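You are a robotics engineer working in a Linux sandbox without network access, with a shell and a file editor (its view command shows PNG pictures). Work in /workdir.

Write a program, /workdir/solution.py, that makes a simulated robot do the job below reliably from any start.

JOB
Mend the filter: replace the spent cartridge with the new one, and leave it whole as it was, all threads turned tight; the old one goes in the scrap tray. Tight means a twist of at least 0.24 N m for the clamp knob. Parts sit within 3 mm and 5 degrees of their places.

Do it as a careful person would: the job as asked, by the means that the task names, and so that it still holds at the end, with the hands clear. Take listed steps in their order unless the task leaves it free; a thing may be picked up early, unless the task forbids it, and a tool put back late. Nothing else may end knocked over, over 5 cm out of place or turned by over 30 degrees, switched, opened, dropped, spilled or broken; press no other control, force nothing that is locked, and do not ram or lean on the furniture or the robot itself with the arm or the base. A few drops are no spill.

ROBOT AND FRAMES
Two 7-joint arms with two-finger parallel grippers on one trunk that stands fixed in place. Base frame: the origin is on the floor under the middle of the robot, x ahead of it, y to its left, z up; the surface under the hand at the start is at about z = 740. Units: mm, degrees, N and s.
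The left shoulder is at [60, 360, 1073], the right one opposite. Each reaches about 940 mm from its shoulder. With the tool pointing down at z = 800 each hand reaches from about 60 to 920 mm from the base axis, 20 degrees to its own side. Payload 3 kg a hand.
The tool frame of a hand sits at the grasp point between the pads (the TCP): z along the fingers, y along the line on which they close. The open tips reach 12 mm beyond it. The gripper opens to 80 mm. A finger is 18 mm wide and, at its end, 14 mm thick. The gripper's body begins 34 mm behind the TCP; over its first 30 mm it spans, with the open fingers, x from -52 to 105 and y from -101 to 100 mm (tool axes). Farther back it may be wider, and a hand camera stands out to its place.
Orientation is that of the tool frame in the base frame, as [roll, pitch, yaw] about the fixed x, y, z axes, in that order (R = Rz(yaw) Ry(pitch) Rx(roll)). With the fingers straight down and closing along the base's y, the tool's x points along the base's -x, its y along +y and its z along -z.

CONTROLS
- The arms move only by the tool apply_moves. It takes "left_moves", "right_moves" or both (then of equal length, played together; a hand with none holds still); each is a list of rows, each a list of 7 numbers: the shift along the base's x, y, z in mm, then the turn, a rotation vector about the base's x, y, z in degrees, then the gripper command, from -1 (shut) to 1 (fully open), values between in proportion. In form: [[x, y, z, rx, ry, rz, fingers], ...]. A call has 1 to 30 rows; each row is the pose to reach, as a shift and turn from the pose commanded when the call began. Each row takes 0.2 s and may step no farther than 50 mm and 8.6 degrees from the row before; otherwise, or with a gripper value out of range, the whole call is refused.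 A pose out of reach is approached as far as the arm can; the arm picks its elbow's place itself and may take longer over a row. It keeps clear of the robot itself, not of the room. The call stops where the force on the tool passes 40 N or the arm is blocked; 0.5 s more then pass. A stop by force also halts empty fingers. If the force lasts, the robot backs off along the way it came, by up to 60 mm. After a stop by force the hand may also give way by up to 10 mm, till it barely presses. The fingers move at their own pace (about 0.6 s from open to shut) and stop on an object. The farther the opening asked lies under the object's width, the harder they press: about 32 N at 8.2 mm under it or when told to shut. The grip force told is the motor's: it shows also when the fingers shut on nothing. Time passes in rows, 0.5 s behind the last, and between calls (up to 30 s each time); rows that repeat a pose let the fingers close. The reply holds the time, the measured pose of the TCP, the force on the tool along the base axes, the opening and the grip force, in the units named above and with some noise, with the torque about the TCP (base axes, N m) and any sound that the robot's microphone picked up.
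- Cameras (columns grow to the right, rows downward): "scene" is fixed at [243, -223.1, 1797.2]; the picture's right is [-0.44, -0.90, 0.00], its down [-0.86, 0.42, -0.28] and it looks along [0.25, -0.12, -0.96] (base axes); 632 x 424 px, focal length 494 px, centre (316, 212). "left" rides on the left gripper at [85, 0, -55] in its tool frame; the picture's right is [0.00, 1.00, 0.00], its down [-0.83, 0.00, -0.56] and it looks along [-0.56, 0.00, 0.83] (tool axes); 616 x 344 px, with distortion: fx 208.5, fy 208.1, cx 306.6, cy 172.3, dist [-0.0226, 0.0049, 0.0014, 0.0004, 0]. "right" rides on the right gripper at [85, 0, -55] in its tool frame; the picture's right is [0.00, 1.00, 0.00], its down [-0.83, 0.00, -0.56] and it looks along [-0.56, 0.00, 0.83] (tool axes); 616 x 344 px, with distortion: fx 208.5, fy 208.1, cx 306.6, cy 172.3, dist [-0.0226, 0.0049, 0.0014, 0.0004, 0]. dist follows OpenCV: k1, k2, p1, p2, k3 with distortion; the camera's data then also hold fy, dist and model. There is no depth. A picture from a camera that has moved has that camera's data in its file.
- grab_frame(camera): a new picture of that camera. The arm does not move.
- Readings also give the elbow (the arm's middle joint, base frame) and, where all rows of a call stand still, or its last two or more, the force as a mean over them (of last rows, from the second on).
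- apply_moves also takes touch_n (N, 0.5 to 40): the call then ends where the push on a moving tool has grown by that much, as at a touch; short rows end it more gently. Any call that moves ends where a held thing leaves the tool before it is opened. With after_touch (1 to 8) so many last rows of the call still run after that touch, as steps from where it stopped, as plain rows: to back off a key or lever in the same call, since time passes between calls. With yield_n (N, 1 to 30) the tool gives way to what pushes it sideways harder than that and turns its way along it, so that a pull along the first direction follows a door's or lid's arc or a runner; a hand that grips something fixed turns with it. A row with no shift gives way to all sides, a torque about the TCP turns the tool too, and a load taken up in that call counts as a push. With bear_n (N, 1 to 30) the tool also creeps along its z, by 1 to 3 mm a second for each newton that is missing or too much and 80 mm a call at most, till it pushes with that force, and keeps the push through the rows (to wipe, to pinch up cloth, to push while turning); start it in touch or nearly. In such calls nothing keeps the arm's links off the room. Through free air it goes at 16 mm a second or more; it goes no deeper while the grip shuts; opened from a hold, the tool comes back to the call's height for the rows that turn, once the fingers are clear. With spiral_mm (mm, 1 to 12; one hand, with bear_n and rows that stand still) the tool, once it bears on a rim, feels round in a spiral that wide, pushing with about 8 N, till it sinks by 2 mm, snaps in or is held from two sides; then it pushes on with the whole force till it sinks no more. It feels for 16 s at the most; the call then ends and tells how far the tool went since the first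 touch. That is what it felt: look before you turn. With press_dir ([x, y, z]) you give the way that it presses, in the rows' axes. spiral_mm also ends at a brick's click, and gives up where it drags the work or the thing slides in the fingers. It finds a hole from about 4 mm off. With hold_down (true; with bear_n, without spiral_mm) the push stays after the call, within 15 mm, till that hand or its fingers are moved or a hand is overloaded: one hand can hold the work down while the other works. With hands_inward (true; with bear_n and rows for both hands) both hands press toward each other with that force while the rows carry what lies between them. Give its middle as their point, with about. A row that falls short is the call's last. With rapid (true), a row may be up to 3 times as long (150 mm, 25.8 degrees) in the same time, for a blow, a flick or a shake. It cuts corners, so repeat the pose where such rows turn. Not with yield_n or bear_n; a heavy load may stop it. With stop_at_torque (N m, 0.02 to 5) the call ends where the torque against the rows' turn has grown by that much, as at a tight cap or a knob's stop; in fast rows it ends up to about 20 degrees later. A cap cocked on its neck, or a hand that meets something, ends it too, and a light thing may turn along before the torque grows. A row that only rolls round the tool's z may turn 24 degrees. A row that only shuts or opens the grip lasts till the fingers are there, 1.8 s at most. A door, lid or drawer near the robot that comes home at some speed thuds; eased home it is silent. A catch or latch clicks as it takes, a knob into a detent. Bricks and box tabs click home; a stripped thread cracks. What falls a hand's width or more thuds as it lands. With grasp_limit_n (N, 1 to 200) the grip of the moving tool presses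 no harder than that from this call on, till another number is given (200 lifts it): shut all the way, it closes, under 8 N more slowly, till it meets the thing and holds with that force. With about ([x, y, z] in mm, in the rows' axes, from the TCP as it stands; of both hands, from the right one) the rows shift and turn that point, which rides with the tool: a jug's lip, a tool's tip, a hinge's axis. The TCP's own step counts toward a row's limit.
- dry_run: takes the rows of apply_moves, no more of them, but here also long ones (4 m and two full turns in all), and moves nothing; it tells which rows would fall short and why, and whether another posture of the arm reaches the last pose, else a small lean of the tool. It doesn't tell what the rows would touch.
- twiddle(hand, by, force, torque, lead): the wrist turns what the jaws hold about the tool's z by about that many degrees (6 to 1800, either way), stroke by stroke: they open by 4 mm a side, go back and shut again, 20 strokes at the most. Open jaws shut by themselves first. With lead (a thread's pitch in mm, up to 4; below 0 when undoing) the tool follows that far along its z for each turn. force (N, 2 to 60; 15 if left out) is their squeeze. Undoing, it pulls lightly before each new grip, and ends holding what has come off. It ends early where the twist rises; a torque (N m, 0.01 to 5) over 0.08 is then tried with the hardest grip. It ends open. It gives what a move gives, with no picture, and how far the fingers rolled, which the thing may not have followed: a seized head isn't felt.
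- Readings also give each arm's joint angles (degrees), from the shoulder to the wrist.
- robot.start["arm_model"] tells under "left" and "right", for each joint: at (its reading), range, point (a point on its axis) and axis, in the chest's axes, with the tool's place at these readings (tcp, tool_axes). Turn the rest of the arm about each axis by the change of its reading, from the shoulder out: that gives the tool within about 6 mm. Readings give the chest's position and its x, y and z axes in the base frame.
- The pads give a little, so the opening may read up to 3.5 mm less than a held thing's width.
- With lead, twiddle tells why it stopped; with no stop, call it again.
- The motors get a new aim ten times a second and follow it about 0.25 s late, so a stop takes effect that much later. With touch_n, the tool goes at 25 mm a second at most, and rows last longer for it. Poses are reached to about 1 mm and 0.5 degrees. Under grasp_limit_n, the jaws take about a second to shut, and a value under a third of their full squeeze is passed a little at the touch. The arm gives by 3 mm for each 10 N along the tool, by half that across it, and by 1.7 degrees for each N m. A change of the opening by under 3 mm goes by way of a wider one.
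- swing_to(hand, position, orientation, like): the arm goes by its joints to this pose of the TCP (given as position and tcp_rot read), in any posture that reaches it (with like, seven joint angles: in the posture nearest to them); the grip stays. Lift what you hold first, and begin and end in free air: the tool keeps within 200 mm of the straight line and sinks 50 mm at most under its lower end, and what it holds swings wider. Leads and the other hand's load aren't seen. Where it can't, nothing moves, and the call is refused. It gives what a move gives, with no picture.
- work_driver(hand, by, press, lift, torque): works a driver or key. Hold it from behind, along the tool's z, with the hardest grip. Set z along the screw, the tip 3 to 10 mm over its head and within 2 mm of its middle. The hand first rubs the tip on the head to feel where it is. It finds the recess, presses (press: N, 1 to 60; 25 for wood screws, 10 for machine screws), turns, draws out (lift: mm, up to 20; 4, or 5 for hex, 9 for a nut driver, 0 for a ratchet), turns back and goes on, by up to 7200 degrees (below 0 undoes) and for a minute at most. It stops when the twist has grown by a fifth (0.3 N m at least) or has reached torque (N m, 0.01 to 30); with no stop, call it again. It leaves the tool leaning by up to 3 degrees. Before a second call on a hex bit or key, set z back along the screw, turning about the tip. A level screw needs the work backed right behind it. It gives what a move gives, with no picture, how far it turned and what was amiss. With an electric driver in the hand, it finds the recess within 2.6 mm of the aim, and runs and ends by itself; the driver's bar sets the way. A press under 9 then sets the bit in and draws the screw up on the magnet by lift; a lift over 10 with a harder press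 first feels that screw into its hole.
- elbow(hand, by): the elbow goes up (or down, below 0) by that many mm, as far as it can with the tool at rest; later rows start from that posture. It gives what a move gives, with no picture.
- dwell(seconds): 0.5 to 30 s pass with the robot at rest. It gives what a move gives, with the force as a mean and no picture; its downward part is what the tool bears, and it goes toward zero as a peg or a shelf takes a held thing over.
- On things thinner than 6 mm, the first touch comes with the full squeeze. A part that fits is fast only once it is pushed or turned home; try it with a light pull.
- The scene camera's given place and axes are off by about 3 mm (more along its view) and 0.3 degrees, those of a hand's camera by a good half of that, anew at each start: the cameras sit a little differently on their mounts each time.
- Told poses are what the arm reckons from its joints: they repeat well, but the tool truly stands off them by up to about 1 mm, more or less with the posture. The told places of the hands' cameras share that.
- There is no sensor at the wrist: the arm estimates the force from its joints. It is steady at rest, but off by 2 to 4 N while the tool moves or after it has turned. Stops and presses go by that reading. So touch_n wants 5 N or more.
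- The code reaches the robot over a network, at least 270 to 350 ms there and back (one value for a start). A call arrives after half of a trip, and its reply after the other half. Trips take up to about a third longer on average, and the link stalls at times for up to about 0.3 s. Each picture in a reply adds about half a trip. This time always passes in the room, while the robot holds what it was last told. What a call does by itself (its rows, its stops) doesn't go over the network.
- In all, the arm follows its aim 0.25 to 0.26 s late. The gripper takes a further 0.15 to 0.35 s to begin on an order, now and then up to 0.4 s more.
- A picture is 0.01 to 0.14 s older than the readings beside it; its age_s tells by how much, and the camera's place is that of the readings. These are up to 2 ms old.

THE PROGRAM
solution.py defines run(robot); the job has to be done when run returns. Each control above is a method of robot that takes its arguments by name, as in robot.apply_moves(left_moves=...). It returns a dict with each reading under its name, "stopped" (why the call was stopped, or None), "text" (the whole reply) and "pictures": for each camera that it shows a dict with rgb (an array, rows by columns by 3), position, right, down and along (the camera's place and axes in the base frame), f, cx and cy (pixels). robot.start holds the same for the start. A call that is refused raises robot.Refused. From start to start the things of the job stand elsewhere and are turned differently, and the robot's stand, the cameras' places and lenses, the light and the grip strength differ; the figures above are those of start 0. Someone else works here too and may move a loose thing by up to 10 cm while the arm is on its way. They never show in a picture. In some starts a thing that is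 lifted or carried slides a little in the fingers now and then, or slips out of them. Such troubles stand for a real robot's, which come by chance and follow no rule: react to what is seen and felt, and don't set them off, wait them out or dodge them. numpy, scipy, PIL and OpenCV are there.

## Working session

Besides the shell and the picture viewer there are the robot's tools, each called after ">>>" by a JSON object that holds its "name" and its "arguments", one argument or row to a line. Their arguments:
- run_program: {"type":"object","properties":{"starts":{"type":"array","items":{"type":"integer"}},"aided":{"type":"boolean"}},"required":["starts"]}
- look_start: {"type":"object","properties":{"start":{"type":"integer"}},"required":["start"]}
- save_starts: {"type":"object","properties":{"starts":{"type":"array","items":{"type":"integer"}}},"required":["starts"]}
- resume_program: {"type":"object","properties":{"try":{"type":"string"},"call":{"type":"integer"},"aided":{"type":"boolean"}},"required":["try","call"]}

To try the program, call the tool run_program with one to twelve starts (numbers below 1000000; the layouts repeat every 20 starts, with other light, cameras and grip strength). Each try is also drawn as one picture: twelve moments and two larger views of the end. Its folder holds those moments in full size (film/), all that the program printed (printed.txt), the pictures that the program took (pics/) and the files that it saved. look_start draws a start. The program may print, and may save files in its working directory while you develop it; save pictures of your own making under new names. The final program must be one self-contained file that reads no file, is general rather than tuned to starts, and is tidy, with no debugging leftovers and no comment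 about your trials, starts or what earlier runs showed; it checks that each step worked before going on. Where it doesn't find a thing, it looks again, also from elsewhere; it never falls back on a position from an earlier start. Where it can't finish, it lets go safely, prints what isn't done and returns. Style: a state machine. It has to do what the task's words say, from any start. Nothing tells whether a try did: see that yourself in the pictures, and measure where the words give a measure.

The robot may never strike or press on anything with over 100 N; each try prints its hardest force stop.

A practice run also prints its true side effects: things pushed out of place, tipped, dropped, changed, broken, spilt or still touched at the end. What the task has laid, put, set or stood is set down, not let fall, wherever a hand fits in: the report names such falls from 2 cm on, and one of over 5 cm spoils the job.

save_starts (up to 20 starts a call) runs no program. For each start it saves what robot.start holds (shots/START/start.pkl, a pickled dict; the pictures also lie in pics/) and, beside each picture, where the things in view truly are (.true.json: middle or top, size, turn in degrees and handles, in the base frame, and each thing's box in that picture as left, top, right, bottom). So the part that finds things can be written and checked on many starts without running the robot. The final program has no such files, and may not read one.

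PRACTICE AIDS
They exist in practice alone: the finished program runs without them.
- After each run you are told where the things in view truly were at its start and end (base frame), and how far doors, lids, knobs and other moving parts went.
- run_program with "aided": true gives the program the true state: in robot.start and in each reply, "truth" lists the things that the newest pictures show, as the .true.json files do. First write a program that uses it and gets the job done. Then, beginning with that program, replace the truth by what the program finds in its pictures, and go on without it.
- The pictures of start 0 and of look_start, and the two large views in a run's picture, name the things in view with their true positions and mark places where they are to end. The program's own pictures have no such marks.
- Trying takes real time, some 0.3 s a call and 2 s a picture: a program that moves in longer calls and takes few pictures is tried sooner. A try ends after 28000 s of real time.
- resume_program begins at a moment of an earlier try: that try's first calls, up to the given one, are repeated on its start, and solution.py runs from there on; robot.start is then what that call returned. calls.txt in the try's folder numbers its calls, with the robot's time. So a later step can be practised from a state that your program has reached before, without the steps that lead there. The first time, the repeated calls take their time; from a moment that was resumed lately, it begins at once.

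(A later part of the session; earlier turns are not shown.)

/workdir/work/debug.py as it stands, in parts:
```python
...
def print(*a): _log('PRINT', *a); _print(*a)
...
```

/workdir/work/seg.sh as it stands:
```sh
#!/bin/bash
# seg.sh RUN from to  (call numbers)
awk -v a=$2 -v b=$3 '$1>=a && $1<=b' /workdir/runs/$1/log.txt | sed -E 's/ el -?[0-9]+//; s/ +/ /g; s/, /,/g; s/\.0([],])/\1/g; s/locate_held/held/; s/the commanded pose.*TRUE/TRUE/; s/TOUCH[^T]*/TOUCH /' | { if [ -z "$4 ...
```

```bash
cd /workdir && cat src/dd_room.py && sed -n 1,330p src/e_job.py
```

```text
# ---------------------------------------------------------------- room for the hand

LEANS = (-32, -16, 0, 16, 32, 50)   # beyond these the gripper's body would meet the bench
SCANT, CRAMPED, AMPLE = 2.0, 6.0, 25.0


def setting_lean(in_hand, lean):
    """The lean at which to set down a part that was gripped at `lean`.

    That is one which stands it up, or lays it down from its head, and else the same.
    """
    best = np.clip(np.degrees(np.arctan2(in_hand.axis[0], -in_hand.axis[2])), LEANS[0], LEANS[-1])
    before, after = (tilt(downward(0, angle) @ in_hand.axis) for angle in (lean, best))
    return best if after < 15 or before - after > 70 else lean


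@dataclass
class Stance:
    """A pose of the hand at a part, with the room that it has there."""
    place: np.ndarray
    yaw: float
    lean: float
    room: float
    righting: bool = False      # a fallen part that is gripped so can be stood up

    @property
    def axes(self):
        return downward(self.yaw, self.lean)

    def resembles(self, other):
        return np.linalg.norm(self.place - other.place) < 10 and np.linalg.norm(self.axes - other.axes) < 0.5


class Clutter:
    """All that the hand must miss as it handles a part: posts, as rows of x, y and top height."""

    def __init__(self, arm, bench, part, known_posts, small_things):
        self.arm, self.bench, self.part, self.known_posts = arm, bench, part, known_posts
        posts = np.r_[known_posts, bench.posts[small_things | bench.tall]]
        points = (posts[:, None] - np.outer(np.arange(0, 340, 20), UP)).reshape(-1, 3)
        self.points = points[points[:, 2] > BENCH]
        half = part.opening / 2
        self.boxes = np.array([((-10, -half - 15, -10), (10, half + 15, 12)),     # finger tips
                               ((-12, -half - 28, -34), (12, half + 28, -10)),    # finger shanks
                               ((-30, -102, -115), (30, 102, -34)),               # palm
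                               ((-52, -22, -115), (105, 22, -42)),                # camera and its bracket
                               ((-46, -46, -155), (72, 72, -115)),                # flange
                               ((-55, -55, -290), (55, 55, -155))])               # wrist

    def room(self, place, axes):
        """The hand's distance from everything, up to what is ample; along the fingers less will do."""
        points = (self.points - place) @ axes
        points = points[(np.abs(points[:, :2]) < 130).all(1), None]
        x, y, z = np.maximum(np.maximum(self.boxes[:, 0] - points, points - self.boxes[:, 1]), 0).T
        return np.min(np.maximum(np.hypot(x, y), 2.5 * z), initial=AMPLE)

    def floor_room(self, places):
        """How far the bench is bare round each of the places."""
        gaps = np.linalg.norm(places[:, None, :2] - self.known_posts[:, :2], axis=-1)
        return np.minimum(self.bench.read(self.bench.room, places), gaps.min(1))

    def yaws(self, place, first, step):
        """The yaws, in steps from a given one, that are within the wrist's range at a place."""
        return [yaw for yaw in first + spread(360, step) if -112 < yaw - self.arm.bearing(place) < 200]

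    def stance(self, place, yaw, lean):
        """A stance with its room: cramped if the elbow swings out, scant if the forearm comes down on something."""
        axes = downward(yaw, lean)
        outward, along = at(unit(place[:2] - self.arm.shoulder), 0.0), axes[:, 2]
        from_wrist = self.known_posts - (place - 207 * along - 88 * unit(outward - along * (along @ outward)))
        forearm_room = np.linalg.norm(from_wrist[from_wrist[:, 2] > -56, :2], axis=1).min(initial=np.inf) - 110
        elbow_room = CRAMPED if along @ outward > 0.25 else AMPLE
        return Stance(place, yaw, lean, min(self.room(place, axes), max(forearm_room, SCANT), elbow_room))

    def stances(self, point, in_tool=np.zeros(3), lean=0.0, liked=0.0):
        """Stances that bring a point of the tool to a given point: the roomiest near the liked yaw first."""
        found = [self.stance(point - downward(yaw, lean) @ in_tool, yaw, lean) for yaw in self.yaws(point, liked, 15)]
        return sorted(found, key=lambda stance: 0.06 * abs(stance.yaw - liked) - stance.room - 4 * min(stance.room, 5))

    def rescues(self, pose):
        """Stances for gripping the part however it rests: first those that can right it, last the cramped ones."""
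        part, found = self.part, []
        step = 15 if abs(pose.axis[2]) > 0.98 else 180 if part.height > 50 else 90
        heights = (part.waist, part.height / 2, part.height - part.waist) if step == 180 else (part.waist,)
        for yaw, lean, height in product(self.yaws(pose.foot, heading(pose.axis), step), LEANS, heights):
            axes = downward(yaw, lean)
            place = pose.point(height) - 5 * axes[:, 2]
            place[2] = max(place[2], part.lowest(pose) + 19)
            in_hand = pose.held(place, axes)
            if part.lowest(in_hand) > -32:
                found.append(self.stance(place, yaw, lean))
                found[-1].righting = abs(setting_lean(in_hand, lean) - lean) > 10
        return sorted((stance for stance in found if stance.room >= SCANT),
                      key=lambda s: (s.room <= CRAMPED, not s.righting, 0.1 * abs(s.lean) - s.room))

    def settings(self, spot, in_hand, lean):
        """Stances in which a part gripped at `lean` rests on a spot; their room is also that to take it up again."""
        lean = setting_lean(in_hand, lean)
        axis = downward(0, lean) @ in_hand.axis
        found = self.stances(spot + UP * self.part.sag(axis), self.part.middle(in_hand), lean)
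        if tilt(axis) > 30:
            rooms = [self.righting_room(in_hand.carried(s.place, s.axes)) if s.room > SCANT else 0.0 for s in found]
        elif abs(lean) > 10:
            rooms = [self.stances(spot + UP * self.part.grip)[0].room] * len(found)
        else:
            return found
        return sorted((replace(s, room=min(s.room, room)) for s, room in zip(found, rooms)), key=lambda s: -s.room)

    def righting_room(self, pose):
        """The room that there would be for the part to lie so, and for the hand to stand it up."""
        room = self.floor_room(pose.point(np.array([[0.1], [0.9]]) * self.part.height)).min() - self.part.radius - 4
        rescues = room > SCANT and self.rescues(pose)
        return min(room, rescues[0].room) if rescues and rescues[0].righting else 0.0


# ---------------------------------------------------------------- the job

PLAN = ((KNOB, "bench"), (HOUSING, "bench"), (DISC, "bench"), (SPENT, "tray"),
        (NEW, "rod"), (DISC, "rod"), (HOUSING, "rod"), (KNOB, "rod"))
CLEAR_HEIGHT = BENCH + 205.0
WALL_ROOM = 250.0   # how far to the right of the filter hand and elbow are still well clear of the wall
PARKING = np.array([340.0, 470.0, BENCH + 470.0])   # of the left hand
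STROKE = 252.0
TIGHT = 0.4     # N m; well over the 0.24 that is asked


class Job:
    """The state machine: each state is a method that returns the next one."""

    def __init__(self, robot):
        self.arm, self.idle_arm = Arm(robot, "right"), Arm(robot, "left")
        self.plan = list(PLAN)
        self.detour = False     # the part goes to a free place first, to be gripped anew
        self.stack = [SPENT, DISC, HOUSING, KNOB]
        self.threaded = True
        self.poses = {}         # of the parts that are not on the rod
        self.yaw = 0.0          # of the hand as it last travelled
        self.yaws = {}          # of the hand as it set each part down
        self.in_hand = None     # pose of the held part in the tool's axes
        self.as_gripped = None  # that pose as the part was lifted, with a view of it
        self.gripping = None    # the stance in which the part is taken
        self.misses = []        # the stances in which a grip has failed
        self.spot = None        # where the part is to be set down
        self.rod = self.arm.shoulder + (480, 100)   # till the filter is found, the middle of the arm's reach
        self.tray = self.bench = self.surveys = None
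        self.setbacks = Counter()
        self.failures = 0

    # ---- what is known

    @property
    def part(self):
        return self.plan[0][0]

    @property
    def goal(self):
        return "bench" if self.detour else self.plan[0][1]

    @property
    def pose(self):
        """Where the next part rests."""
        return self.poses.get(self.part, self.seated(self.part))

    def seated(self, part):
        return Pose(at(self.rod, KNOB_REST if part == KNOB and not self.threaded else BENCH + part.seat), UP)

    def held_pose(self):
        return self.in_hand.carried(self.arm.place, self.arm.axes)

    def others(self, *parts):
        """Every part but the given ones, with its pose."""
        known = {**{fitted: self.seated(fitted) for fitted in self.stack}, **self.poses}
        if self.arm.load:
            known[self.arm.load] = self.held_pose()
        return [(other, pose) for other, pose in known.items() if other not in parts]

    def in_tray(self, places):
        return in_rectangle(places[..., :2] - self.tray[0], self.tray[1], TRAY_SIZE)

    def over_filter(self, places, reach=25.0):
        return np.linalg.norm(places[..., :2] - self.rod, axis=-1) < reach

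    def ground(self, around, reach):
        """Tiles near a place on which a part may rest."""
        places = tiles(around, reach)
        places[self.in_tray(places), 2] = TRAY_FLOOR
        places[self.over_filter(places), 2] = PERCH
        return places[(places[:, 2] > BENCH) | self.bench.read(self.bench.top, places) | (reach < 30)]

    def setback(self, what, limit=4):
        """Count a step that did not work, and give up when it keeps failing."""
        print(what)
        self.setbacks[what] += 1
        if self.setbacks[what] > limit:
            raise Stuck(what)

    # ---- choosing places

    def clutter(self, small_things=True, without=None):
        """All that is in the way as the next part is handled."""
        circle = np.array([[np.cos(a), np.sin(a), 0.0] for a in np.arange(12) * np.pi / 6])
        rim = lattice(np.linspace(-0.5, 0.5, 13), np.linspace(-0.5, 0.5, 9)) * TRAY_SIZE
        rim = self.tray[0] + rim[(np.abs(rim) > TRAY_SIZE / 2 - 1).any(1)] @ turn(UP * self.tray[1])[:2, :2].T
        posts = [self.bench.base, np.c_[rim, np.full(len(rim), TRAY_RIM)], at(self.rod, ROD_TOP) + 5 * circle]
        for (other, pose), share in product(self.others(self.part, without), (0, 0.33, 0.67, 1)):
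            bulge = UP * other.radius * np.hypot(*pose.axis[:2])
            posts.append(pose.point(share * other.height) + bulge + other.radius * circle)
        if SPENT in self.stack and self.arm.load:
            posts.append(at(self.tray[0], TRAY_FLOOR + SPENT.height) + 35 * circle)
        return Clutter(self.arm, self.bench, self.part, np.concatenate(posts), small_things)

    def settings(self):
        return self.clutter().settings(self.spot, self.in_hand, self.gripping.lean)

    def untried(self, stances):
        return [stance for stance in stances if not any(stance.resembles(missed) for missed in self.misses)]

    def free_spot(self):
        """A bare place on the bench where the hand can set its part down and fetch it again."""
        part, clutter = self.part, self.clutter()
        cells = self.bench.cells[::4, ::4].reshape(-1, 2)
        room, reach = clutter.floor_room(cells), np.linalg.norm(cells - self.arm.shoulder, axis=1)
        fit = np.flatnonzero((room > part.radius + 10) & (reach > 330) & (reach < 760) & ~self.in_tray(cells))
        merit = (np.minimum(room, 90) - 0.2 * np.linalg.norm(cells - self.rod, axis=1)
                 - 0.2 * np.maximum(self.rod[0] - 50 - cells[:, 0], 0) - 0.5 * abs(reach - np.clip(reach, 420, 700)))
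        for other, pose in self.poses.items():
            nearness = np.maximum(150 - np.linalg.norm(cells - other.middle(pose)[:2], axis=1), 0)
            merit -= nearness * (0.003 * other.height if pose.upright else 5.0)
        best, spot = -np.inf, None
        for i in fit[np.argsort(-merit[fit])]:
            if merit[i] + 4 * AMPLE <= best:
                break
            hand_room = clutter.settings(at(cells[i], BENCH), self.in_hand, self.gripping.lean)[0].room
            if hand_room >= CRAMPED and merit[i] + 4 * hand_room > best:
                best, spot = merit[i] + 4 * hand_room, at(cells[i], BENCH)
        if spot is None:
            raise Stuck(f"there is no free place for the {part.name}")
        return spot

    # ---- moving

    def go(self, place, axes=None):
        while not self.arm.move(place, axes):
            self.setback("the arm was stopped in free air", limit=2)
            self.arm.shift(UP * 20)

    def clear_height(self):
        """The height of the TCP at which hand and load pass over everything."""
        if not self.arm.load:
            return CLEAR_HEIGHT + 12
        return CLEAR_HEIGHT + np.linalg.norm(self.in_hand.foot) + self.part.radius * np.hypot(*self.in_hand.axis[:2])

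    def in_open(self, xy):
        """The nearest place at which the hand can turn clear of wall, leaflet and robot."""
        return np.clip(xy[:2], (310, self.rod[1] - WALL_ROOM), self.rod + (60, 300))

    def travel(self, xy, yaw=0.0, height=0.0):
        """Rise clear of everything, right the hand, and cross to the open place nearest the given one.

        The yaw is followed only so far as the wrist is sure to reach it. A load is not turned over the filter.
        """
        clear, leaning = self.clear_height(), tilt(-self.arm.aim_axes[:, 2]) > 10
        if self.arm.aim[2] < clear - 5:
            self.go(at(self.arm.aim, clear + 40 * leaning))
        self.go(at(self.in_open(self.arm.aim), self.arm.aim[2]))
        if leaning:
            self.go(self.arm.aim, downward(self.yaw))
        place = at(self.in_open(xy), max(clear, height))
        if self.arm.elbow_strays(xy, self.rod[1] - WALL_ROOM):
            self.go(at(self.arm.aim, max(self.arm.aim[2], clear + 40)))
            self.arm.square_shoulder()
        self.yaw = np.clip(yaw, self.arm.bearing(place) - 75, self.arm.bearing(place) + 155)
        if self.arm.load and np.linalg.norm(downward(self.yaw) - self.arm.aim_axes) > 0.5:
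            if self.over_filter(self.arm.aim):
                self.go(place)
            elif self.over_filter(place):
                self.go(self.arm.aim, downward(self.yaw))
        self.go(place, downward(self.yaw))

    def hover(self, stances):
        """Bring the hand high over the first of the stances that the arm reaches; returns that one."""
        for stance in stances:
            leaning = abs(stance.lean) > 10
            self.travel(stance.place, stance.yaw, self.clear_height() + 40 * leaning)
            if (self.yaw == stance.yaw and not leaning) or self.arm.reaches(stance.place, stance.axes):
                self.go(self.arm.aim, stance.axes)
                self.go(at(stance.place, self.arm.aim[2]))
                return stance
        raise Stuck(f"the hand has no room to handle the {self.part.name}")

    def bring_foot(self, place):
        """Move the held part's foot to a place, with the part upright."""
        axes = Rotation.align_vectors([UP], [downward() @ self.in_hand.axis])[0].as_matrix() @ downward()
        self.go(place - axes @ self.in_hand.foot, axes)

    def let_go(self):
        self.arm.load = None
        self.arm.fingers(self.part.opening)

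    # ---- looking

    def look_over(self, xy, height=0.0):
        self.travel(xy, height=height)
        return self.arm.look()

    def wide_views(self):
        """Pictures from high over several places near the filter."""
        for offset in ((-115, 160), (-115, -110), (-20, 30), (-170, 30), (-100, 280)):
            yield self.look_over(self.rod + offset, BENCH + 390)

    def confirm(self, view, part, pose):
        """Note the exact pose of a part if the view shows it about as given; True if it does."""
        pose, score = locate([view], part, self.ground(part.middle(pose), 0), [pose.axis], self.others(part))
        if score > 0.35:
            self.poses[part] = pose
        return score > 0.35

    def examine(self, part, around):
        """Look at a place from three sides and note how the part rests there; True if it is there."""
        views = [self.look_over(around[:2] + offset) for offset in ((-50, 0), (40, 130), (40, -130))]
        axes = resting_axes(part, on_rod=self.over_filter(around))
        pose, score = locate(views, part, self.ground(around, 25), axes, self.others(part), self.surveys)
        if score > 0.5:
            self.poses[part] = pose
        return score > 0.5

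    def search(self, part, origin, view):
        """Find a part that has left a place, and may have fallen over."""
        self.poses.pop(part, None)
        ground = self.ground(origin, 450)
        for view in chain([view], self.wide_views()):
            pose, score = locate([view], part, ground, resting_axes(part), self.others(part), self.surveys)
            if score < 0.35:
                continue
            if self.examine(part, part.middle(pose)):
                pose = self.poses[part]
                if part.bore and tilt(pose.axis) > 45 and pose.axis[:2] @ (part.middle(pose) - origin)[:2] < 0:
                    self.poses[part] = Pose(pose.point(part.height), -pose.axis)
                return
            ground = ground[np.linalg.norm((ground - part.middle(pose))[:, :2], axis=1) > 30]
        raise Stuck(f"the {part.name} is not to be seen")

    def follow_parts(self, view):
        """Note the new places of free parts that the view shows to have been moved."""
        for part, pose in list(self.poses.items()):
            in_sight = trace(view, part, pose, self.others(part))[3].sum() / outline(part, pose, view.eye)[2].sum()
            if in_sight > 0.8 and not self.confirm(view, part, pose):
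                pose, score = locate([view], part, self.ground(pose.foot, 130), [UP], self.others(part), self.surveys)
                if score > 0.5:
                    self.poses[part] = pose

    def follow_tray(self, view):
        """Note where the tray now is, looking from elsewhere if need be; True unless it is plainly where it was."""
        before = self.tray[0]
        for tries, view in enumerate(chain([view], self.wide_views())):
            tray = locate_tray([view], before, 150, self.others(), self.tray)
            if tray:
                self.tray = tray
                return tries > 0 or np.linalg.norm(tray[0] - before) > 12
        raise Stuck("the scrap tray is not to be seen")

    def measure_hold(self):
        """Look how the held part sits in the fingers now; returns the view."""
        view = self.arm.look()
        self.in_hand = locate_held(view, self.part, *self.as_gripped) or self.in_hand
        return view

    def seat_error(self, part):
        """Look from over the rod how far the part stands off its seat; infinity if it isn't seen near there."""
        seat = self.seated(part)
        pose, score, _ = refine([self.look_over(self.rod)], part, seat, doubt=(0.2, 0.2, 3.0))
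        return abs(pose.foot[2] - seat.foot[2]) if score > 0.5 else np.inf

    # ---- states: finding one's way about

    def find_filter(self):
        """Park the left arm and find the filter."""
        views = [arm.view(arm.reply) for arm in (self.arm, self.idle_arm)]
        if not all(self.idle_arm.move(at(xy, PARKING[2])) for xy in (self.idle_arm.aim, PARKING)):
            raise Stuck("the left arm cannot be parked")
        for view in chain(views, self.wide_views()):
            pose, score = locate([view], CLOSED, tiles(self.rod, 350, BENCH + CLOSED.seat))
            if score > 0.58:
                self.rod = pose.foot[:2]
                return self.survey
        raise Stuck("the filter is not to be seen")

    def survey(self):
        """Find the new cartridge and the tray, and map the bench."""
        views = []
        for view in self.wide_views():
            views.append(view)
            pose, score = locate([view], CLOSED, tiles(self.rod, 30, BENCH + CLOSED.seat))
            if score > 0.5:
                self.rod = pose.foot[:2]
            self.tray = locate_tray(views, self.rod, 350, self.others())
            if self.tray and len(views) > 1:
                pose, score = locate(views, NEW, tiles(self.rod, 400), others=self.others())
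                if score > 0.58:
                    self.poses[NEW] = pose
                    self.surveys = views
                    return self.calibrate
        raise Stuck("the new cartridge or the scrap tray is not to be seen")

    def calibrate(self):
        """Look at the filter from all round, for the rod's axis and the camera's true seat."""
        views, sightings = [], []
        for yaw, height in ((0, 260), (150, 215), (40, 215), (-80, 215)):
            self.go(at(self.rod, BENCH + height))
            self.arm.roll(self.arm.wrist + yaw)
            views.append(self.arm.look())
            pose, score = locate(views[-1:], CLOSED, tiles(self.rod, 10, BENCH + CLOSED.seat))
            if score < 0.35:
                self.setback("the filter is not clear in the picture", limit=2)
                return self.calibrate
            sightings.append(pose.foot[:2])
        rows = np.concatenate([np.c_[np.eye(2), -view.hand[1][:2, :2]] for view in views])
        rough = np.linalg.lstsq(rows, np.concatenate(sightings), rcond=None)[0]

        def model(numbers):
            axis = turn([*numbers[7:], 0.0]) @ UP
            pose = Pose(at(numbers, ROD_TOP) - axis * (ROD_TOP - BENCH - CLOSED.seat), axis)
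            return [(view.remounted(numbers[2:7]), CLOSED, pose, ()) for view in views]

        numbers, share = fit_edges(model, [*rough, 0, 0, 0, 0, 0], (3, 3, 2, 2, 1.5, 0.7, 0.7, 0.15, 0.15),
                                   (4.0, 3.0, 2.0, 2.0, 1.5, 1.5))
        if share < 0.35:
            self.setback("the filter is not clear in the picture", limit=2)
            return self.calibrate
        self.rod, self.arm.mount_error = numbers[:2], numbers[2:7]
        self.surveys = [view.remounted(self.arm.mount_error) for view in self.surveys + views]
        self.bench = BenchMap(self.surveys, self.rod, self.tray, self.others())
        for view, (part, pose) in product(self.surveys, self.others()):
            view.blot(outline(part, pose, view.eye)[0])
        return self.take

    # ---- states: taking a part

    def take(self):
        """Open the fingers for the next part and choose how to come at it."""
        on_rod = self.over_filter(self.pose.foot)
        self.arm.opening, self.detour = self.part.opening, on_rod and self.part not in self.stack
        return self.approach_stack if on_rod else self.approach
```

```bash
cd /workdir && sed -n 331,650p src/e_job.py; cat work/debug.py
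```

```text
    def approach_stack(self):
        """Bring the open fingers just over the top part on the rod."""
        place = self.pose.point(self.part.grip)
        self.gripping = self.hover([Stance(place, yaw=0.0, lean=0.0, room=np.inf)])
        self.go(at(place, max(place[2] + 20, ROD_TOP - 10)))
        return self.grip

    def approach(self):
        """Bring the open fingers just over a part that stands free, watching that nothing is moved."""
        part, pose = self.part, self.pose
        stances = self.untried(self.clutter().stances(pose.point(part.grip), liked=self.yaws.get(part, 0.0)))
        if not pose.upright or stances[0].room <= SCANT:
            return self.lean_in
        first = self.hover(stance for stance in stances if stance.room > SCANT)
        for height in (45.0, 20.0):
            view = self.arm.look()
            if not self.confirm(view, part, self.pose):
                self.setback(f"the {part.name} is not where it was")
                self.search(part, pose.foot, view)
                return self.take
            if height > 30:
                self.follow_parts(view)
            place = self.pose.point(part.grip)
            self.gripping = replace(first, place=place, room=self.clutter().room(place, first.axes))
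            if (np.linalg.norm(place - first.place) > 15 or self.gripping.room < first.room / 3
                    or not self.arm.creep(place + UP * (max(part.height - part.grip, 0) + height))):
                self.setback(f"things near the {part.name} have moved", limit=6)
                return self.take
        return self.grip

    def lean_in(self):
        """Bring the open fingers over a part that has fallen or is hemmed in, to take it to a free place."""
        self.setback(f"the {self.part.name} cannot be taken from above", limit=8)
        self.detour = True
        stances = self.untried(self.clutter().rescues(self.pose) + self.clutter(small_things=False).rescues(self.pose))
        if not stances:
            return self.make_room
        self.gripping = self.hover(stances)
        return self.grip if self.arm.creep(self.gripping.place + UP * 30) else self.look_again

    def make_room(self):
        """First move away a neighbour that keeps the hand from the part."""
        for other, pose in self.others(self.part, SPENT, *self.stack):
            if self.untried(self.clutter(small_things=False, without=other).rescues(self.pose)):
                self.setback(f"the {other.name} is in the way", limit=2)
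                self.bench.block(pose.foot)
                self.plan.insert(0, (other, "bench"))
                return self.take
        raise Stuck(f"the hand has no room to take the {self.part.name}")

    def grip(self):
        """Feel down round the part and close the fingers on it."""
        part, place = self.part, self.gripping.place
        self.arm.feel(place[2] - self.arm.aim[2], step=4.0, force=7.0)
        if self.arm.place[2] > place[2] + (7 if self.detour else 2):
            return self.look_again
        self.arm.fingers(0)
        self.in_hand = self.pose.held(at(place, self.arm.place[2]), self.gripping.axes)
        self.arm.width = self.arm.gap + 0.8
        least = min(part.height, 2 * part.radius) - 2 if self.detour else 2 * part.radius
        if not least - 3 < self.arm.width < 2 * part.radius + 3:
            self.arm.fingers(part.opening)
            return self.look_again
        return self.unscrew if part == KNOB and self.threaded else self.lift

    def look_again(self):
        """After a grip that failed, find out anew how things stand."""
        part = self.part
        self.setback(f"the fingers did not get hold of the {part.name}")
        self.misses.append(self.gripping)
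        if part in self.poses:
            origin = self.poses[part].foot
            view = self.look_over(origin, BENCH + 300)
            self.follow_tray(view)
            self.search(part, origin, view)
            self.follow_parts(view)
        return self.take

    def unscrew(self):
        """Undo the knob stroke by stroke till a light pull lifts it."""
        for _ in range(14):
            self.arm.fingers(2 * KNOB.radius + 11)
            self.arm.roll(self.arm.wrist - 88)
            self.arm.fingers(0)
            height = self.arm.aim[2] + PITCH * STROKE / 360
            self.arm.roll(STROKE, PITCH * STROKE / 360)
            if not self.arm.feel(4.0, step=1.5):
                self.threaded = False
                return self.lift
            self.go(at(self.rod, height))
        raise Stuck("the clamp knob does not come off")

    def lift(self):
        """Note how the gripped part looks in the fingers; from the rod, take it straight up."""
        part = self.arm.load = self.part
        self.as_gripped = self.in_hand, self.arm.look()
        self.poses.pop(part, None)
        if part in self.stack:
            self.stack.remove(part)
            if not self.arm.move(at(self.arm.aim, self.clear_height()), step=20.0):
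                raise Stuck(f"the {part.name} does not come off the rod")
        return self.carry

    # ---- states: putting it somewhere

    def carry(self):
        return {"rod": self.fit, "bench": self.carry_to_bench, "tray": self.carry_to_tray}[self.goal]

    def carry_to_bench(self):
        """Carry the held part over a free place, and see that the place is still free."""
        self.spot = self.free_spot()
        planned = self.settings()[0]
        self.travel(planned.place, planned.yaw)
        view = self.measure_hold()
        self.tray = locate_tray([view], self.tray[0], 120, self.others(), self.tray) or self.tray
        self.follow_parts(view)
        if self.in_tray(self.spot) or self.settings()[0].room < min(planned.room, 15) - 3:
            return self.change_spot
        return self.set_down

    def carry_to_tray(self):
        """Carry the held part over the middle of the tray."""
        self.spot = at(self.tray[0], TRAY_FLOOR)
        planned = self.settings()[0]
        self.travel(planned.place, planned.yaw)
        view = self.measure_hold()
        self.follow_tray(view)
        self.follow_parts(view)
        return self.set_down if np.linalg.norm(self.tray[0] - self.spot[:2]) < 12 else self.change_spot

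    def set_down(self):
        """Lower the held part till it rests, and let go."""
        part, stance = self.part, self.hover(self.settings())
        if (not self.arm.creep(stance.place + UP * 45) or self.goal == "tray" and self.follow_tray(self.arm.look())
                or not self.arm.creep(stance.place + UP * 10)):
            return self.change_spot
        self.arm.feel(-15.0)
        if abs(self.arm.place[2] - stance.place[2]) > 4:
            self.measure_hold()
        if part.lowest(self.held_pose()) > self.spot[2] + (8 if self.detour else 4):
            return self.change_spot
        self.let_go()
        self.poses[part], self.yaws[part] = Pose(self.spot, UP), stance.yaw
        return self.check_standing

    def change_spot(self):
        """Give up a place that the held part did not come down to."""
        self.setback(f"the place for the {self.part.name} is no longer free")
        self.bench.block(self.spot)
        return self.carry

    def check_standing(self):
        """See that the part stands where it was set down."""
        part = self.part
        if self.detour:
            self.search(part, self.held_pose().foot, self.look_over(self.spot))
            if self.failures:
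                return self.withdraw
            return self.next_step if self.plan[0] == (part, "bench") and self.poses[part].upright else self.take
        self.go(self.arm.aim + UP * 70)
        view = self.arm.look()
        if not self.confirm(view, part, self.poses[part]):
            self.search(part, self.spot, view)
        return self.next_step

    def fit(self):
        """Lower the held part over the rod onto its seat."""
        part, rest = self.part, self.seated(self.part).foot[2]
        self.travel(self.rod)
        height = ROD_TOP + 6
        for attempt in range(6):
            self.measure_hold()
            self.bring_foot(at(self.rod, height))
            for stop, step, force in ((ROD_TOP - 4, 1.5, 6.0), (rest + 12, 4.0, 9.0), (rest - 4, 2.0, 7.0)):
                if height > stop + 2 and self.arm.feel(stop - height, step, force):
                    break
                height = min(height, stop)
            if self.held_pose().foot[2] > rest + 1.8 and attempt % 2:
                self.arm.play(np.zeros((3, 6)), bear_n=6, spiral_mm=4)
                self.arm.lose_aim()
                self.arm.feel(rest - 4 - self.held_pose().foot[2], 3.0, force=8.0)
            if self.held_pose().foot[2] < rest + 1.8:
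                self.let_go()
                self.stack.append(part)
                return self.start_thread if part == KNOB else self.check_seat
            print(f"the {part.name} caught on its way down")
            self.arm.shift(UP * 5)
            height = self.held_pose().foot[2]
        self.setback(f"the {part.name} does not go onto the rod", limit=2)
        self.detour = True
        return self.carry

    def check_seat(self):
        """See that the fitted part sits in its place."""
        if self.seat_error(self.part) > 3:
            self.setback(f"the {self.part.name} is not on its seat", limit=2)
            return self.take
        return self.next_step

    # ---- states: screwing the knob on

    def stroke_on(self, press=0.0):
        """One clockwise stroke on the knob with a light grip."""
        self.arm.fingers(2 * KNOB.radius + 11)
        self.arm.roll(self.arm.wrist + STROKE - 88)
        self.arm.fingers(0, squeeze=14)
        if not self.arm.roll(-STROKE, -PITCH * STROKE / 360 - press):
            self.setback("a stroke on the clamp knob was stopped")

    def start_thread(self):
        """Turn the knob that rests on the rod till a light pull no longer lifts it."""
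        self.go(self.seated(KNOB).point(KNOB.grip), downward())
        self.stroke_on(press=0.8)
        self.stroke_on()
        height = self.arm.aim[2]
        self.arm.fingers(0)
        self.threaded = self.arm.feel(4.0, step=1.5)
        self.go(at(self.rod, height))
        if self.threaded:
            return self.run_down
        self.let_go()
        self.setback("the clamp knob has not taken the thread", limit=3)
        return self.start_thread

    def run_down(self):
        """Spin the knob down to just over the housing."""
        while self.arm.aim[2] > self.seated(KNOB).point(KNOB.grip)[2]:
            self.stroke_on()
        return self.tighten

    def twist(self):
        """Turn the knob on; returns how far the fingers rolled before it was tight, infinity if it never was."""
        self.arm.fingers(2 * KNOB.radius + 11)
        self.arm.roll(self.arm.wrist + 60)
        self.go(self.seated(KNOB).point(KNOB.grip))
        stopped = self.arm.call("twiddle", hand=self.arm.side, by=720, force=30, torque=TIGHT, lead=PITCH)
        self.arm.lose_aim()
        return self.arm.reply["fingers rolled"] if "torque" in (stopped or "") else np.inf

    def tighten(self):
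        """Turn the knob till a fresh twist finds it tight at once, and see that it is home."""
        if self.twist() > 120:
            self.setback("the clamp knob still turned", limit=6)
            return self.tighten
        self.let_go()
        if self.seat_error(KNOB) > 1.5:
            self.setback("the clamp knob is tight but not home", limit=1)
            return self.take
        return self.next_step

    # ---- states: going on, recovering, ending

    def next_step(self):
        self.plan.pop(0)
        return self.take if self.plan else self.check_tray

    def check_tray(self):
        """See that the spent cartridge is still in the tray."""
        view = self.look_over(self.tray[0], BENCH + 300)
        self.follow_tray(view)
        self.follow_parts(view)
        if not self.in_tray(SPENT.middle(self.poses[SPENT])):
            self.plan.append((SPENT, "tray"))
            self.setback("the spent cartridge is not in the scrap tray", limit=2)
            return self.take
        print("done")
        return self.withdraw

    def recover(self):
        """Find the part that has left the fingers."""
        part, origin = self.part, self.held_pose().foot
        self.let_go()
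        self.setback(f"the {part.name} slipped out of the fingers")
        if self.over_filter(origin, 100) and self.seat_error(part) < 3:
            self.stack.append(part)
        else:
            self.search(part, origin, self.look_over(origin, BENCH + 300))
        return self.withdraw if self.failures else self.take

    def give_up(self, reason):
        """Say what is left undone; returns the state that ends the job safely."""
        self.failures += 1
        print("cannot go on:", reason)
        if self.failures == 1:
            print("not done:", "; ".join(f"{part.name} to the {goal}" for part, goal in self.plan) or "the last check")
            if self.arm.load:
                self.detour = True
                return self.carry
        return self.withdraw if self.failures < 3 else None

    def withdraw(self):
        """Lower anything still held till it rests, open the fingers and take the hand clear."""
        if self.arm.load:
            self.arm.feel(BENCH + 12 - self.arm.aim[2], step=4.0)
            self.let_go()
        self.arm.fingers(max(self.arm.opening, KNOB.opening))
        self.travel(self.arm.aim, height=BENCH + 350)

    def run(self):
        state = self.find_filter
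        while state:
            try:
                state = state()
            except Dropped:
                state = self.recover
            except (Stuck, self.arm.robot.Refused, cv2.error, ValueError, LookupError) as reason:
                state = self.give_up(reason)


def run(robot):
    Job(robot).run()


# ======== development logging only ========
import functools as _ft, traceback as _tb
np.set_printoptions(precision=2, suppress=True, linewidth=200)
_LOG = []; _T = []; _LAST = {}
_NAMES = {'clamp knob': 'clamp knob', 'housing': 'filter housing', 'pressure disc': 'pressure disc', 'spent cartridge': 'spent cartridge', 'new cartridge': 'new cartridge', 'closed filter': 'filter housing'}
_S = {'truth': [], 't': 0, 'n': 0, 'pic': 0}
def _log(*a): _LOG.append('%3d %5.1f ' % (_S['n'], _S['t']) + ' '.join(str(x) for x in a))
def _true(part):
    for t in _S['truth']:
        if t['name'] == _NAMES[part.name]: return 'TRUE %s foot %s tilt %s' % (t['centre'], t['foot_top_z'][0], t['tilt'])
    return ''
_print = print
def print(*a): _log('PRINT', *a); _print(*a)
class _Robot:
    def __init__(s, r): s.r = r; s.start = r.start; s.Refused = r.Refused; _S['truth'] = r.start.get('truth', [])
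    def __getattr__(s, name):
        def f(**kw):
            rep = getattr(s.r, name)(**kw)
            _S['n'] += 1; _S['t'] = rep.get('time', _S['t']); _S['truth'] = rep.get('truth', _S['truth'])
            if name == 'twiddle': _log('KEYS', [k for k in rep if not k.startswith(('left','right','chest'))])
            if name == 'dry_run': _log('  DRY', rep['text'][:200].replace('\n', ' | '))
            elif name == 'grab_frame': _S['pic'] += 1; _log('  pic #%d' % _S['pic'], rep.get('right_position', '')); _T.append(_S['truth'])
            elif 'right_position' in rep:
                k = 'left' if 'left_moves' in kw or kw.get('hand') == 'left' else 'right'
                extra = [x[:170] for x in rep['text'].split('\n') if not x.startswith(('left', 'right', 'chest', 'time'))]
                rows = kw.get(k + '_moves')
                job = _S.get('job'); held = job and job.arm.load
                _log('  mv', name if not rows else '%d' % len(rows), k[0], rep[k + '_position'], rep[k + '_tcp_rot'], 'F', rep[k + '_force'], 'gap', rep[k + '_finger_gap'], rep[k + '_gripper_force'], 'q', [round(q) for q in rep[k + '_joint angles']], 'el', round(rep[k + '_elbow'][1]), ' | '.join(extra).replace("(right hand): the force on the tool changed by as much as was asked; the commanded pose now", "TOUCH"), _true(held) if held else '')
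            job = _S.get('job')
            for t in _S['truth']:
                if 'centre' not in t or t['name'] not in [*_NAMES.values(), 'scrap tray', 'water filter leaflet']: continue
                c = np.array(t.get('centre') or t.get('top') or [0, 0, 0], float)
                if t['name'] in _LAST and np.linalg.norm(c - _LAST[t['name']]) > 4 and not (job and job.arm.load and _NAMES[job.arm.load.name] == t['name']): _log('MOVED', t['name'], _LAST[t['name']], '->', c, t.get('tilt'))
                _LAST[t['name']] = c
            return rep
        return f
def _wrap(name, fmt):
    f = globals()[name]
    def g(*a, **k):
        import time; t=time.process_time(); r = f(*a, **k); t=time.process_time()-t; _log(' ', name, fmt(r, *a, **k), 'cpu %.0f' % t if t > 2 else ''); return r
    globals()[name] = g
_wrap('locate', lambda r, v, part, g, *a, **k: '%s v%d t%d -> %s %.2f %s' % (part.name, len(v), len(g), r[0] and '%s tilt %.0f hd %.0f' % (part.middle(r[0]), tilt(r[0].axis), heading(r[0].axis)), r[1], _true(part)))
def _fh(r, v, part, *a):
    p, R, _ = v.hand
    if r is None: return 'NONE ' + _true(part)
    r = (r, float(r is a[0]))
    return '%s foot %s swing %.1f roll %.1f same %d centre %s %s' % (part.name, r[0].foot, np.degrees(np.arctan2(r[0].axis[0], -r[0].axis[2])), np.degrees(np.arcsin(r[0].axis[1])), r[1], p + R @ r[0].point(part.height / 2), _true(part))
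_wrap('locate_held', _fh)
_wrap('locate_tray', lambda r, *a, **k: '%s %s' % (r, [(t['top'], t['yaw']) for t in _S['truth'] if t['name'] == 'scrap tray' and 'top' in t]))
def _wrapm(name, show=False):
    f = getattr(Job, name)
    @_ft.wraps(f)
    def g(self, *a, **k):
        _S['job'] = self
        if not show: _log('STATE', name, self.plan and (self.part.name, self.goal))
        r = f(self, *a, **k)
        if show: _log(' ', name, r)
        if name == 'calibrate': _log('  CAL', self.rod, self.arm.mount_error, _true(CLOSED))
        return r
    setattr(Job, name, g)
for _n in 'find_filter survey calibrate take approach approach_stack lean_in make_room grip look_again unscrew lift carry_to_bench carry_to_tray set_down check_standing fit check_seat start_thread run_down tighten check_tray recover withdraw'.split():
    if hasattr(Job, _n): _wrapm(_n)
for _n in 'free_spot seat_error hover twist examine'.split():
    if hasattr(Job, _n): _wrapm(_n, True)
_gu = Job.give_up
def _give_up(self, reason):
    if not isinstance(reason, Stuck): _log('PRINT TRACE', _tb.format_exc())
    return _gu(self, reason)
Job.give_up = _give_up
_run = run
def run(robot):
    try:
        _run(_Robot(robot))
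    except Exception:
        print(_tb.format_exc())
    finally:
        import json; json.dump(_T, open('truths.json', 'w'))
        open('log.txt', 'w').write('\n'.join(_LOG) + '\n')
```

```bash
cd /workdir && W=230 work/seg.sh 027_start9077 150 170 q; grep -n "swing_to" runs/02[2-7]*/log.txt | cut -c1-260 | head -20
```

```text
150 306.9 mv 1 r [353.5,-322.5,850.2] [179.9,-0.4,180] F [0.4,-0.7,-0.5] gap 61.0 0.0 q [-21,-14,36,174,25,20,-9] 
150 306.9 STATE check_standing ('spent cartridge','tray')
151 308.4 mv 3 r [353.5,-322.6,920] [179.9,-0.3,180] F [1,-0.8,-1.1] gap 61.0 0.0 q [-16,-33,31,172,26,40,-10] 
152 308.4 pic #20 
152 308.4 locate spent cartridge v1 t1 -> [ 352.81 -322.16 794. ] tilt 0 hd 0 0.69 TRUE [353,-323,794] foot 744.0 tilt 0 
152 308.4 STATE take ('new cartridge','rod')
152 308.4 STATE approach ('new cartridge','rod')
153 310.3 mv 2 r [352.7,-322.4,956.5] [179.9,-0.2,179.9] F [1.5,-1,-2.3] gap 61.0 0.1 q [-17,-40,29,171,25,49,-11] 
154 313.4 mv 11 r [361.9,-28.5,957.3] [179.9,-0.1,179.9] F [1,-0.3,-0.1] gap 61.0 0.0 q [-18,-17,67,144,22,45,31] 
154 313.4 hover Stance(place=array([361.75,-28.54,845.5 ]),yaw=np.float64(0.0),lean=0,room=np.float64(25.0),righting=False)
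155 313.4 pic #21 
155 313.4 locate new cartridge v1 t1 -> [362.16 -28.33 790. ] tilt 0 hd 0 0.84 TRUE [363,-29,790] foot 740.0 tilt 0 
155 313.4 locate new cartridge v1 t1 -> [362.17 -28.33 790. ] tilt 0 hd 0 0.84 TRUE [363,-29,790] foot 740.0 tilt 0 
155 313.4 locate clamp knob v1 t1 -> [ 527.42 -268.88 751. ] tilt 0 hd 0 0.90 TRUE [528,-271,751] foot 740.0 tilt 0 
155 313.4 locate housing v1 t1 -> [512.71 2.55 807.5 ] tilt 0 hd 0 0.82 TRUE [513,2,807] foot 740.0 tilt 0 
155 313.4 locate pressure disc v1 t1 -> [ 544.67 -380.51 746. ] tilt 0 hd 0 0.82 TRUE [545,-383,746] foot 740.0 tilt 0 
156 317.8 mv 14 r [362.4,-28.4,890.8] [179.8,-0.1,-180] F [1.1,-1.5,0.2] gap 61.0 0.0 q [-56,-8,106,147,16,32,36] 
157 317.8 pic #22 
157 317.8 locate new cartridge v1 t1 -> [362.55 -28.03 790. ] tilt 0 hd 0 0.83 TRUE [363,-29,790] foot 740.0 tilt 0 
158 320.5 mv 6 r [362.6,-28.2,865.6] [179.8,-0.1,-180] F [-0.6,0,2.7] gap 61.0 0.0 q [-66,-15,117,146,27,30,28] 
158 320.5 STATE grip ('new cartridge','rod')
159 322.6 mv 6 r [362.7,-28.1,845.7] [179.8,-0.2,-180] F [3.6,-0.1,-2.1] gap 61.0 0.0 q [-71,-18,124,146,34,28,23] 
160 324.6 mv 1 r [362.7,-27.9,846.1] [180,0.3,180] F [3.5,1.7,1.4] gap 44.7 41.7 q [-71,-18,124,146,34,28,24] 
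160 324.6 STATE lift ('new cartridge','rod')
161 324.6 pic #23 
161 324.6 STATE fit ('new cartridge','rod')
162 328.0 mv 8 r [363,-28,1051.9] [179.8,0.1,179.9] F [2,-1.1,-2.3] gap 44.7 41.5 q [-72,29,124,138,-27,62,69] TRUE [363,-29,995] foot 945.0 tilt 1
163 329.3 mv 2 r [362.6,-28.5,1091.2] [179.8,0,-180] F [2.5,1.9,-0.2] gap 44.7 42.2 q [-74,31,128,134,-26,68,69] TRUE [363,-29,1035] foot 985.0 tilt 1
164 331.6 mv 5 r [375.7,-45.9,1083.6] [-179.9,0.2,-179.9] F [3.7,-0.6,-0.7] gap 44.7 41.6 q [-76,32,127,135,-27,68,67] the right forearm leant on something,up to 59 N | stops so far: 1 | stopped in row 3 (right hand): the arm was 
164 331.6 PRINT the arm was stopped in free air
165 332.7 mv 1 r [374,-43.5,1102.9] [-179.6,0.3,-179.7] F [2.6,-0.2,-3.3] gap 44.7 41.7 q [-76,33,128,133,-27,71,67] the right forearm leant on something,up to 35 N | hardest press of base,trunk or arm so far: 35 N | stops so far:
166 334.6 mv 5 r [372.8,-43.7,1102] [-179.5,0.3,-179.6] F [-0.2,1.9,-0.4] gap 44.7 42.0 q [-81,29,132,133,-23,69,64] the right forearm leant on something,up to 48 N | hardest press of base,trunk or arm so far: 48 N | stops so far:
166 334.6 PRINT the arm was stopped in free air
167 335.7 mv 1 r [374,-44.9,1121.6] [-179.6,0.2,-179.7] F [1.9,-0.4,-2.7] gap 44.7 41.8 q [-81,30,133,131,-23,72,64] hardest press of base,trunk or arm so far: 48 N | stops so far: 2 TRUE [374,-46,1065] foot 1015.0 tilt 1
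168 337.1 mv 5 r [380.8,-53.5,1112.9] [-179.5,0.2,-179.7] F [0.6,0,-0.7] gap 44.7 42.0 q [-81,31,132,132,-24,71,63] the right forearm leant on something,up to 34 N | hardest press of base,trunk or arm so far: 48 N | stops so far: 
168 337.1 PRINT the arm was stopped in free air
168 337.1 PRINT cannot go on: the arm was stopped in free air
168 337.1 PRINT not done: new cartridge to the rod; pressure disc to the rod; housing to the rod; clamp knob to the rod
168 337.1 STATE carry_to_bench ('new cartridge','bench')
168 337.1 free_spot [ 559.37 -142.03 740. ]
169 342.4 mv swing_to r [380.9,-53.1,1112.7] [-179.5,0,-179.6] F [3.3,-0.2,-2.9] gap 44.7 41.8 q [45,-20,-1,133,-1,67,44] the right forearm leant on something,up to 14 N | hardest press of base,trunk or arm so far: 48 N | stops so
170 344.6 mv 6 r [499.3,-142.8,1051.4] [179.8,0.4,150] F [-0.2,0.3,-1] gap 44.7 41.8 q [34,-9,-7,132,-2,57,57] hardest press of base,trunk or arm so far: 48 N | stops so far: 3 TRUE [499,-144,995] foot 945.0 tilt 1
runs/022_start48/log.txt:473:308 690.0   mv swing_to r [540.4, -134.2, 997.4] [-179.8, 0.0, 179.8] F [-0.5, 1.0, -3.1] gap 50.0 0.2 q [15, 2, 11, 127, -1, 50, 26] el -322  
runs/022_start51/log.txt:108: 82 172.7   mv swing_to r [518.9, -241.6, 1000.3] [-179.7, 0.2, 165.0] F [-0.6, -8.8, -1.3] gap 34.6 33.3 q [-5, -8, 19, 138, 3, 49, 27] el -336  TRUE [520.0, -242.0, 994.0] foot 983.0 tilt 0
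runs/022_start52/log.txt:10:  5  12.6   mv swing_to r [423.8, 26.6, 1129.3] [-180.0, 0.0, -179.9] F [-0.8, -2.0, 1.2] gap 80.0 0.0 q [2, -7, 43, 116, 5, 70, 43] el -303  
runs/022_start57/log.txt:198:136 281.0   mv swing_to r [440.1, -135.5, 1090.6] [-180.0, 0.1, -180.0] F [-1.7, -0.1, -1.6] gap 45.1 40.1 q [5, -21, 24, 136, 9, 64, 23] el -331  TRUE [440.0, -135.0, 1035.0] foot 984.0 tilt 0
runs/023_start61/log.txt:192:130 260.5   mv swing_to r [539.9, -134.8, 1091.3] [-180.0, 0.0, -179.8] F [0.0, -1.0, 0.9] gap 45.1 40.8 q [1, -4, 23, 120, 2, 64, 24] el -326  TRUE [540.0, -135.0, 1035.0] foot 985.0 tilt 1
runs/023_start62/log.txt:11:  6  14.1   mv swing_to r [424.5, 24.1, 1129.8] [180.0, 0.0, -180.0] F [0.7, -0.2, 0.0] gap 79.9 0.0 q [1, -7, 43, 116, 5, 70, 42] el -303  
runs/023_start63/log.txt:10:  5  11.6   mv swing_to r [321.3, 18.8, 1130.1] [-179.8, 0.0, -180.0] F [1.7, 0.1, -0.5] gap 80.0 0.1 q [9, -24, 41, 128, 16, 71, 42] el -317 head pan, tilt: [-26.1, 57.1] 
runs/023_start63/log.txt:216:145 295.6   mv swing_to r [439.3, -135.8, 1091.4] [-180.0, 0.1, -179.7] F [0.2, -0.7, -0.4] gap 45.1 40.0 q [6, -21, 22, 136, 9, 64, 23] el -334 head pan, tilt: [-26.1, 57.1] TRUE [440.0, -135.0, 1035.0] foot 985.0 tilt 0
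runs/023_start63/log.txt:333:214 423.4   mv swing_to r [499.4, -0.7, 1100.3] [-179.9, 0.1, -179.9] F [0.9, 0.2, -1.8] gap 59.1 39.6 q [7, 3, 33, 111, -2, 66, 40] el -305 head pan, tilt: [-26.1, 57.1] TRUE [500.0, 0.0, 1052.0] foot 985.0 tilt 0
runs/023_start67/log.txt:10:  5  11.8   mv swing_to r [424.4, 24.8, 1130.0] [180.0, 0.0, 180.0] F [-0.5, 0.3, -0.1] gap 79.9 0.3 q [5, -7, 39, 116, 5, 70, 43] el -305  
runs/023_start67/log.txt:197:133 269.8   mv swing_to r [539.8, -134.9, 1092.2] [180.0, 0.0, 179.9] F [-0.8, -2.1, -2.0] gap 45.1 41.2 q [11, -4, 14, 120, 1, 64, 24] el -330  TRUE [540.0, -135.0, 1036.0] foot 986.0 tilt 0
runs/023_start68/log.txt:529:339 811.5   mv swing_to r [540.6, -134.2, 997.2] [179.8, -0.1, 180.0] F [-0.1, 2.0, -1.6] gap 49.9 0.0 q [6, 2, 19, 128, -1, 50, 26] el -324  
runs/024_start51/log.txt:108: 81 167.4   mv swing_to r [519.3, -241.7, 1002.4] [-179.7, 0.1, 164.7] F [0.6, -4.9, -1.1] gap 34.7 34.2 q [-7, -8, 22, 138, 4, 49, 27] el -334  TRUE [520.0, -242.0, 994.0] foot 983.0 tilt 0
runs/024_start51/log.txt:208:148 364.6   mv swing_to r [699.4, -476.2, 997.4] [-179.9, -0.3, 179.8] F [1.8, -0.9, -0.9] gap 74.3 0.0 q [-5, 22, -6, 100, 2, 58, -12] el -386  
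runs/024_start59/log.txt:221:157 386.7   mv swing_to r [600.4, -405.4, 996.8] [-179.8, 0.0, -29.9] F [1.3, 1.3, -0.2] gap 49.6 0.2 q [-16, 4, 11, 125, -1, 51, -154] el -373 stops so far: 1 
runs/025_start51/log.txt:107: 81 169.4   mv swing_to r [519.3, -241.5, 1001.2] [179.9, 0.2, 165.2] F [-1.7, -7.2, -1.8] gap 33.9 34.0 q [-6, -8, 20, 138, 4, 49, 27] el -335  TRUE [520.0, -242.0, 994.0] foot 983.0 tilt 0
runs/025_start57/log.txt:242:163 381.1   mv swing_to r [440.0, -135.5, 1091.8] [-180.0, -0.1, -179.9] F [-2.1, -1.1, -3.9] gap 45.1 39.5 q [6, -21, 23, 136, 9, 64, 23] el -332  TRUE [440.0, -135.0, 1036.0] foot 986.0 tilt 0
runs/025_start57/log.txt:296:193 440.4   mv swing_to r [500.6, -40.7, 1063.5] [-179.9, -0.2, -180.0] F [0.8, 1.1, -1.1] gap 60.7 0.2 q [-26, 0, 62, 120, 0, 61, 36] el -312 stops so far: 3 
runs/025_start57/log.txt:300:196 474.1   mv swing_to r [499.6, -60.1, 1039.7] [-179.9, -0.2, -180.0] F [2.8, 1.4, -0.5] gap 60.7 0.0 q [-27, -1, 61, 124, 1, 57, 33] el -311 stops so far: 3 
runs/025_start57/log.txt:304:200 479.3   mv swing_to r [499.9, -38.4, 995.9] [-179.9, -0.3, -180.0] F [-0.6, -2.3, -5.4] gap 60.7 0.0 q [1, 6, 36, 124, -4, 51, 39] el -310 stops so far: 3 
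```

```bash
cd /workdir && sed -n 155,170p runs/027_start9077/calls.txt | cut -c1-250; grep -il refus runs/02*/calls.txt | head -30
```

```text
155 313.8 s grab_frame
156 317.8 s apply_moves
157 318.2 s grab_frame
158 320.5 s apply_moves
159 322.6 s apply_moves
160 324.6 s apply_moves
161 324.9 s grab_frame
162 328.0 s apply_moves
163 329.3 s apply_moves
164 331.6 s apply_moves
165 332.7 s apply_moves
166 334.6 s apply_moves
167 335.7 s apply_moves
168 337.1 s apply_moves
169 342.4 s swing_to
170 344.6 s apply_moves
```

```bash
cd /workdir && cat > solution.py <<'E'
import numpy as np
def run(robot):
    r=robot.start
    p=list(r['right_position']); o=list(r['right_tcp_rot']); q=np.array(r['right_joint angles'],float)
    print(p,o,q,r['right_elbow'])
    for l in ([0,q[1],48,q[3],0,q[5],q[6]],[0,-15,48,q[3],0,q[5],40]):
        try:
            x=robot.swing_to(hand='right',position=p,orientation=o,like=[float(v) for v in l])
            print('OK',l,x['right_joint angles'],x['right_elbow'],x['stopped'],[t for t in x['text'].split('\n') if not t.startswith(('left','right','chest'))]); break
        except robot.Refused as e:
            print('REF',l,e)
E
```

```text
(no output)
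```

>>> {"name": "resume_program", "arguments": {
  "try": "027_start9077",
  "call": 163,
  "aided": true
}}

```text
start 9077: the program ran to its end; ended at 330 s after 2 calls; force stops 0; side effects: filter new is still touched; picture: runs/028_start9077/film.png
truly, at the start (base frame, mm): new cartridge middle [363.0, -29.0, 790.0], turned -54.0 degrees; filter housing middle [440.0, -135.0, 837.0], turned -90.0 degrees; clamp knob middle [440.0, -135.0, 916.0], turned -90.0 degrees; scrap tray top [355.0, -325.0, 744.0], turned 62.0 degrees; ball washer middle [315.0, 164.0, 745.0], turned 90.0 degrees; seal ring middle [380.0, 164.0, 744.0], turned 90.0 degrees; brass collar middle [445.0, 164.0, 746.0], turned 90.0 degrees; scrap tray middle [355.0, -325.0, 757.0], turned -118.0 degrees; ball washer middle [315.0, 222.0, 745.0], turned 90.0 degrees; seal ring middle [380.0, 222.0, 744.0], turned 90.0 degrees; tap bonnet middle [510.0, 164.0, 755.0], turned 90.0 degrees; brass collar middle [445.0, 222.0, 746.0], turned 90.0 degrees; tap bonnet middle [510.0, 222.0, 755.0], turned 90.0 degrees
truly, at the end (base frame, mm): new cartridge middle [363.0, -29.0, 1035.0], turned -54.0 degrees; pressure disc middle [545.0, -383.0, 746.0], turned -82.0 degrees; filter housing middle [513.0, 2.0, 807.0], turned -90.0 degrees; clamp knob middle [528.0, -271.0, 751.0], turned 180.0 degrees; spent cartridge middle [353.0, -323.0, 794.0], turned -90.0 degrees; scrap tray top [355.0, -325.0, 744.0], turned 62.0 degrees; seal ring middle [380.0, 164.0, 744.0], turned 90.0 degrees; ball washer middle [315.0, 164.0, 745.0], turned 90.0 degrees; brass collar middle [445.0, 164.0, 746.0], turned 90.0 degrees; tap bonnet middle [510.0, 164.0, 755.0],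 turned 90.0 degrees; seal ring middle [380.0, 222.0, 744.0], turned 90.0 degrees; ball washer middle [315.0, 222.0, 745.0], turned 90.0 degrees; brass collar middle [445.0, 222.0, 746.0], turned 90.0 degrees; tap bonnet middle [510.0, 222.0, 755.0], turned 90.0 degrees
[362.8, -28.3, 1091.2] [179.8, 0.0, -180.0] [-73.6  30.9 127.7 133.9 -25.9  68.2  68.6] [155.9, -456.0, 1370.0]
REF [0, np.float64(30.9), 48, np.float64(133.9), 0, np.float64(68.2), np.float64(68.6)] it found no way there; nothing moved
REF [0, -15, 48, np.float64(133.9), 0, np.float64(68.2), 40] it found no way there; nothing moved
```

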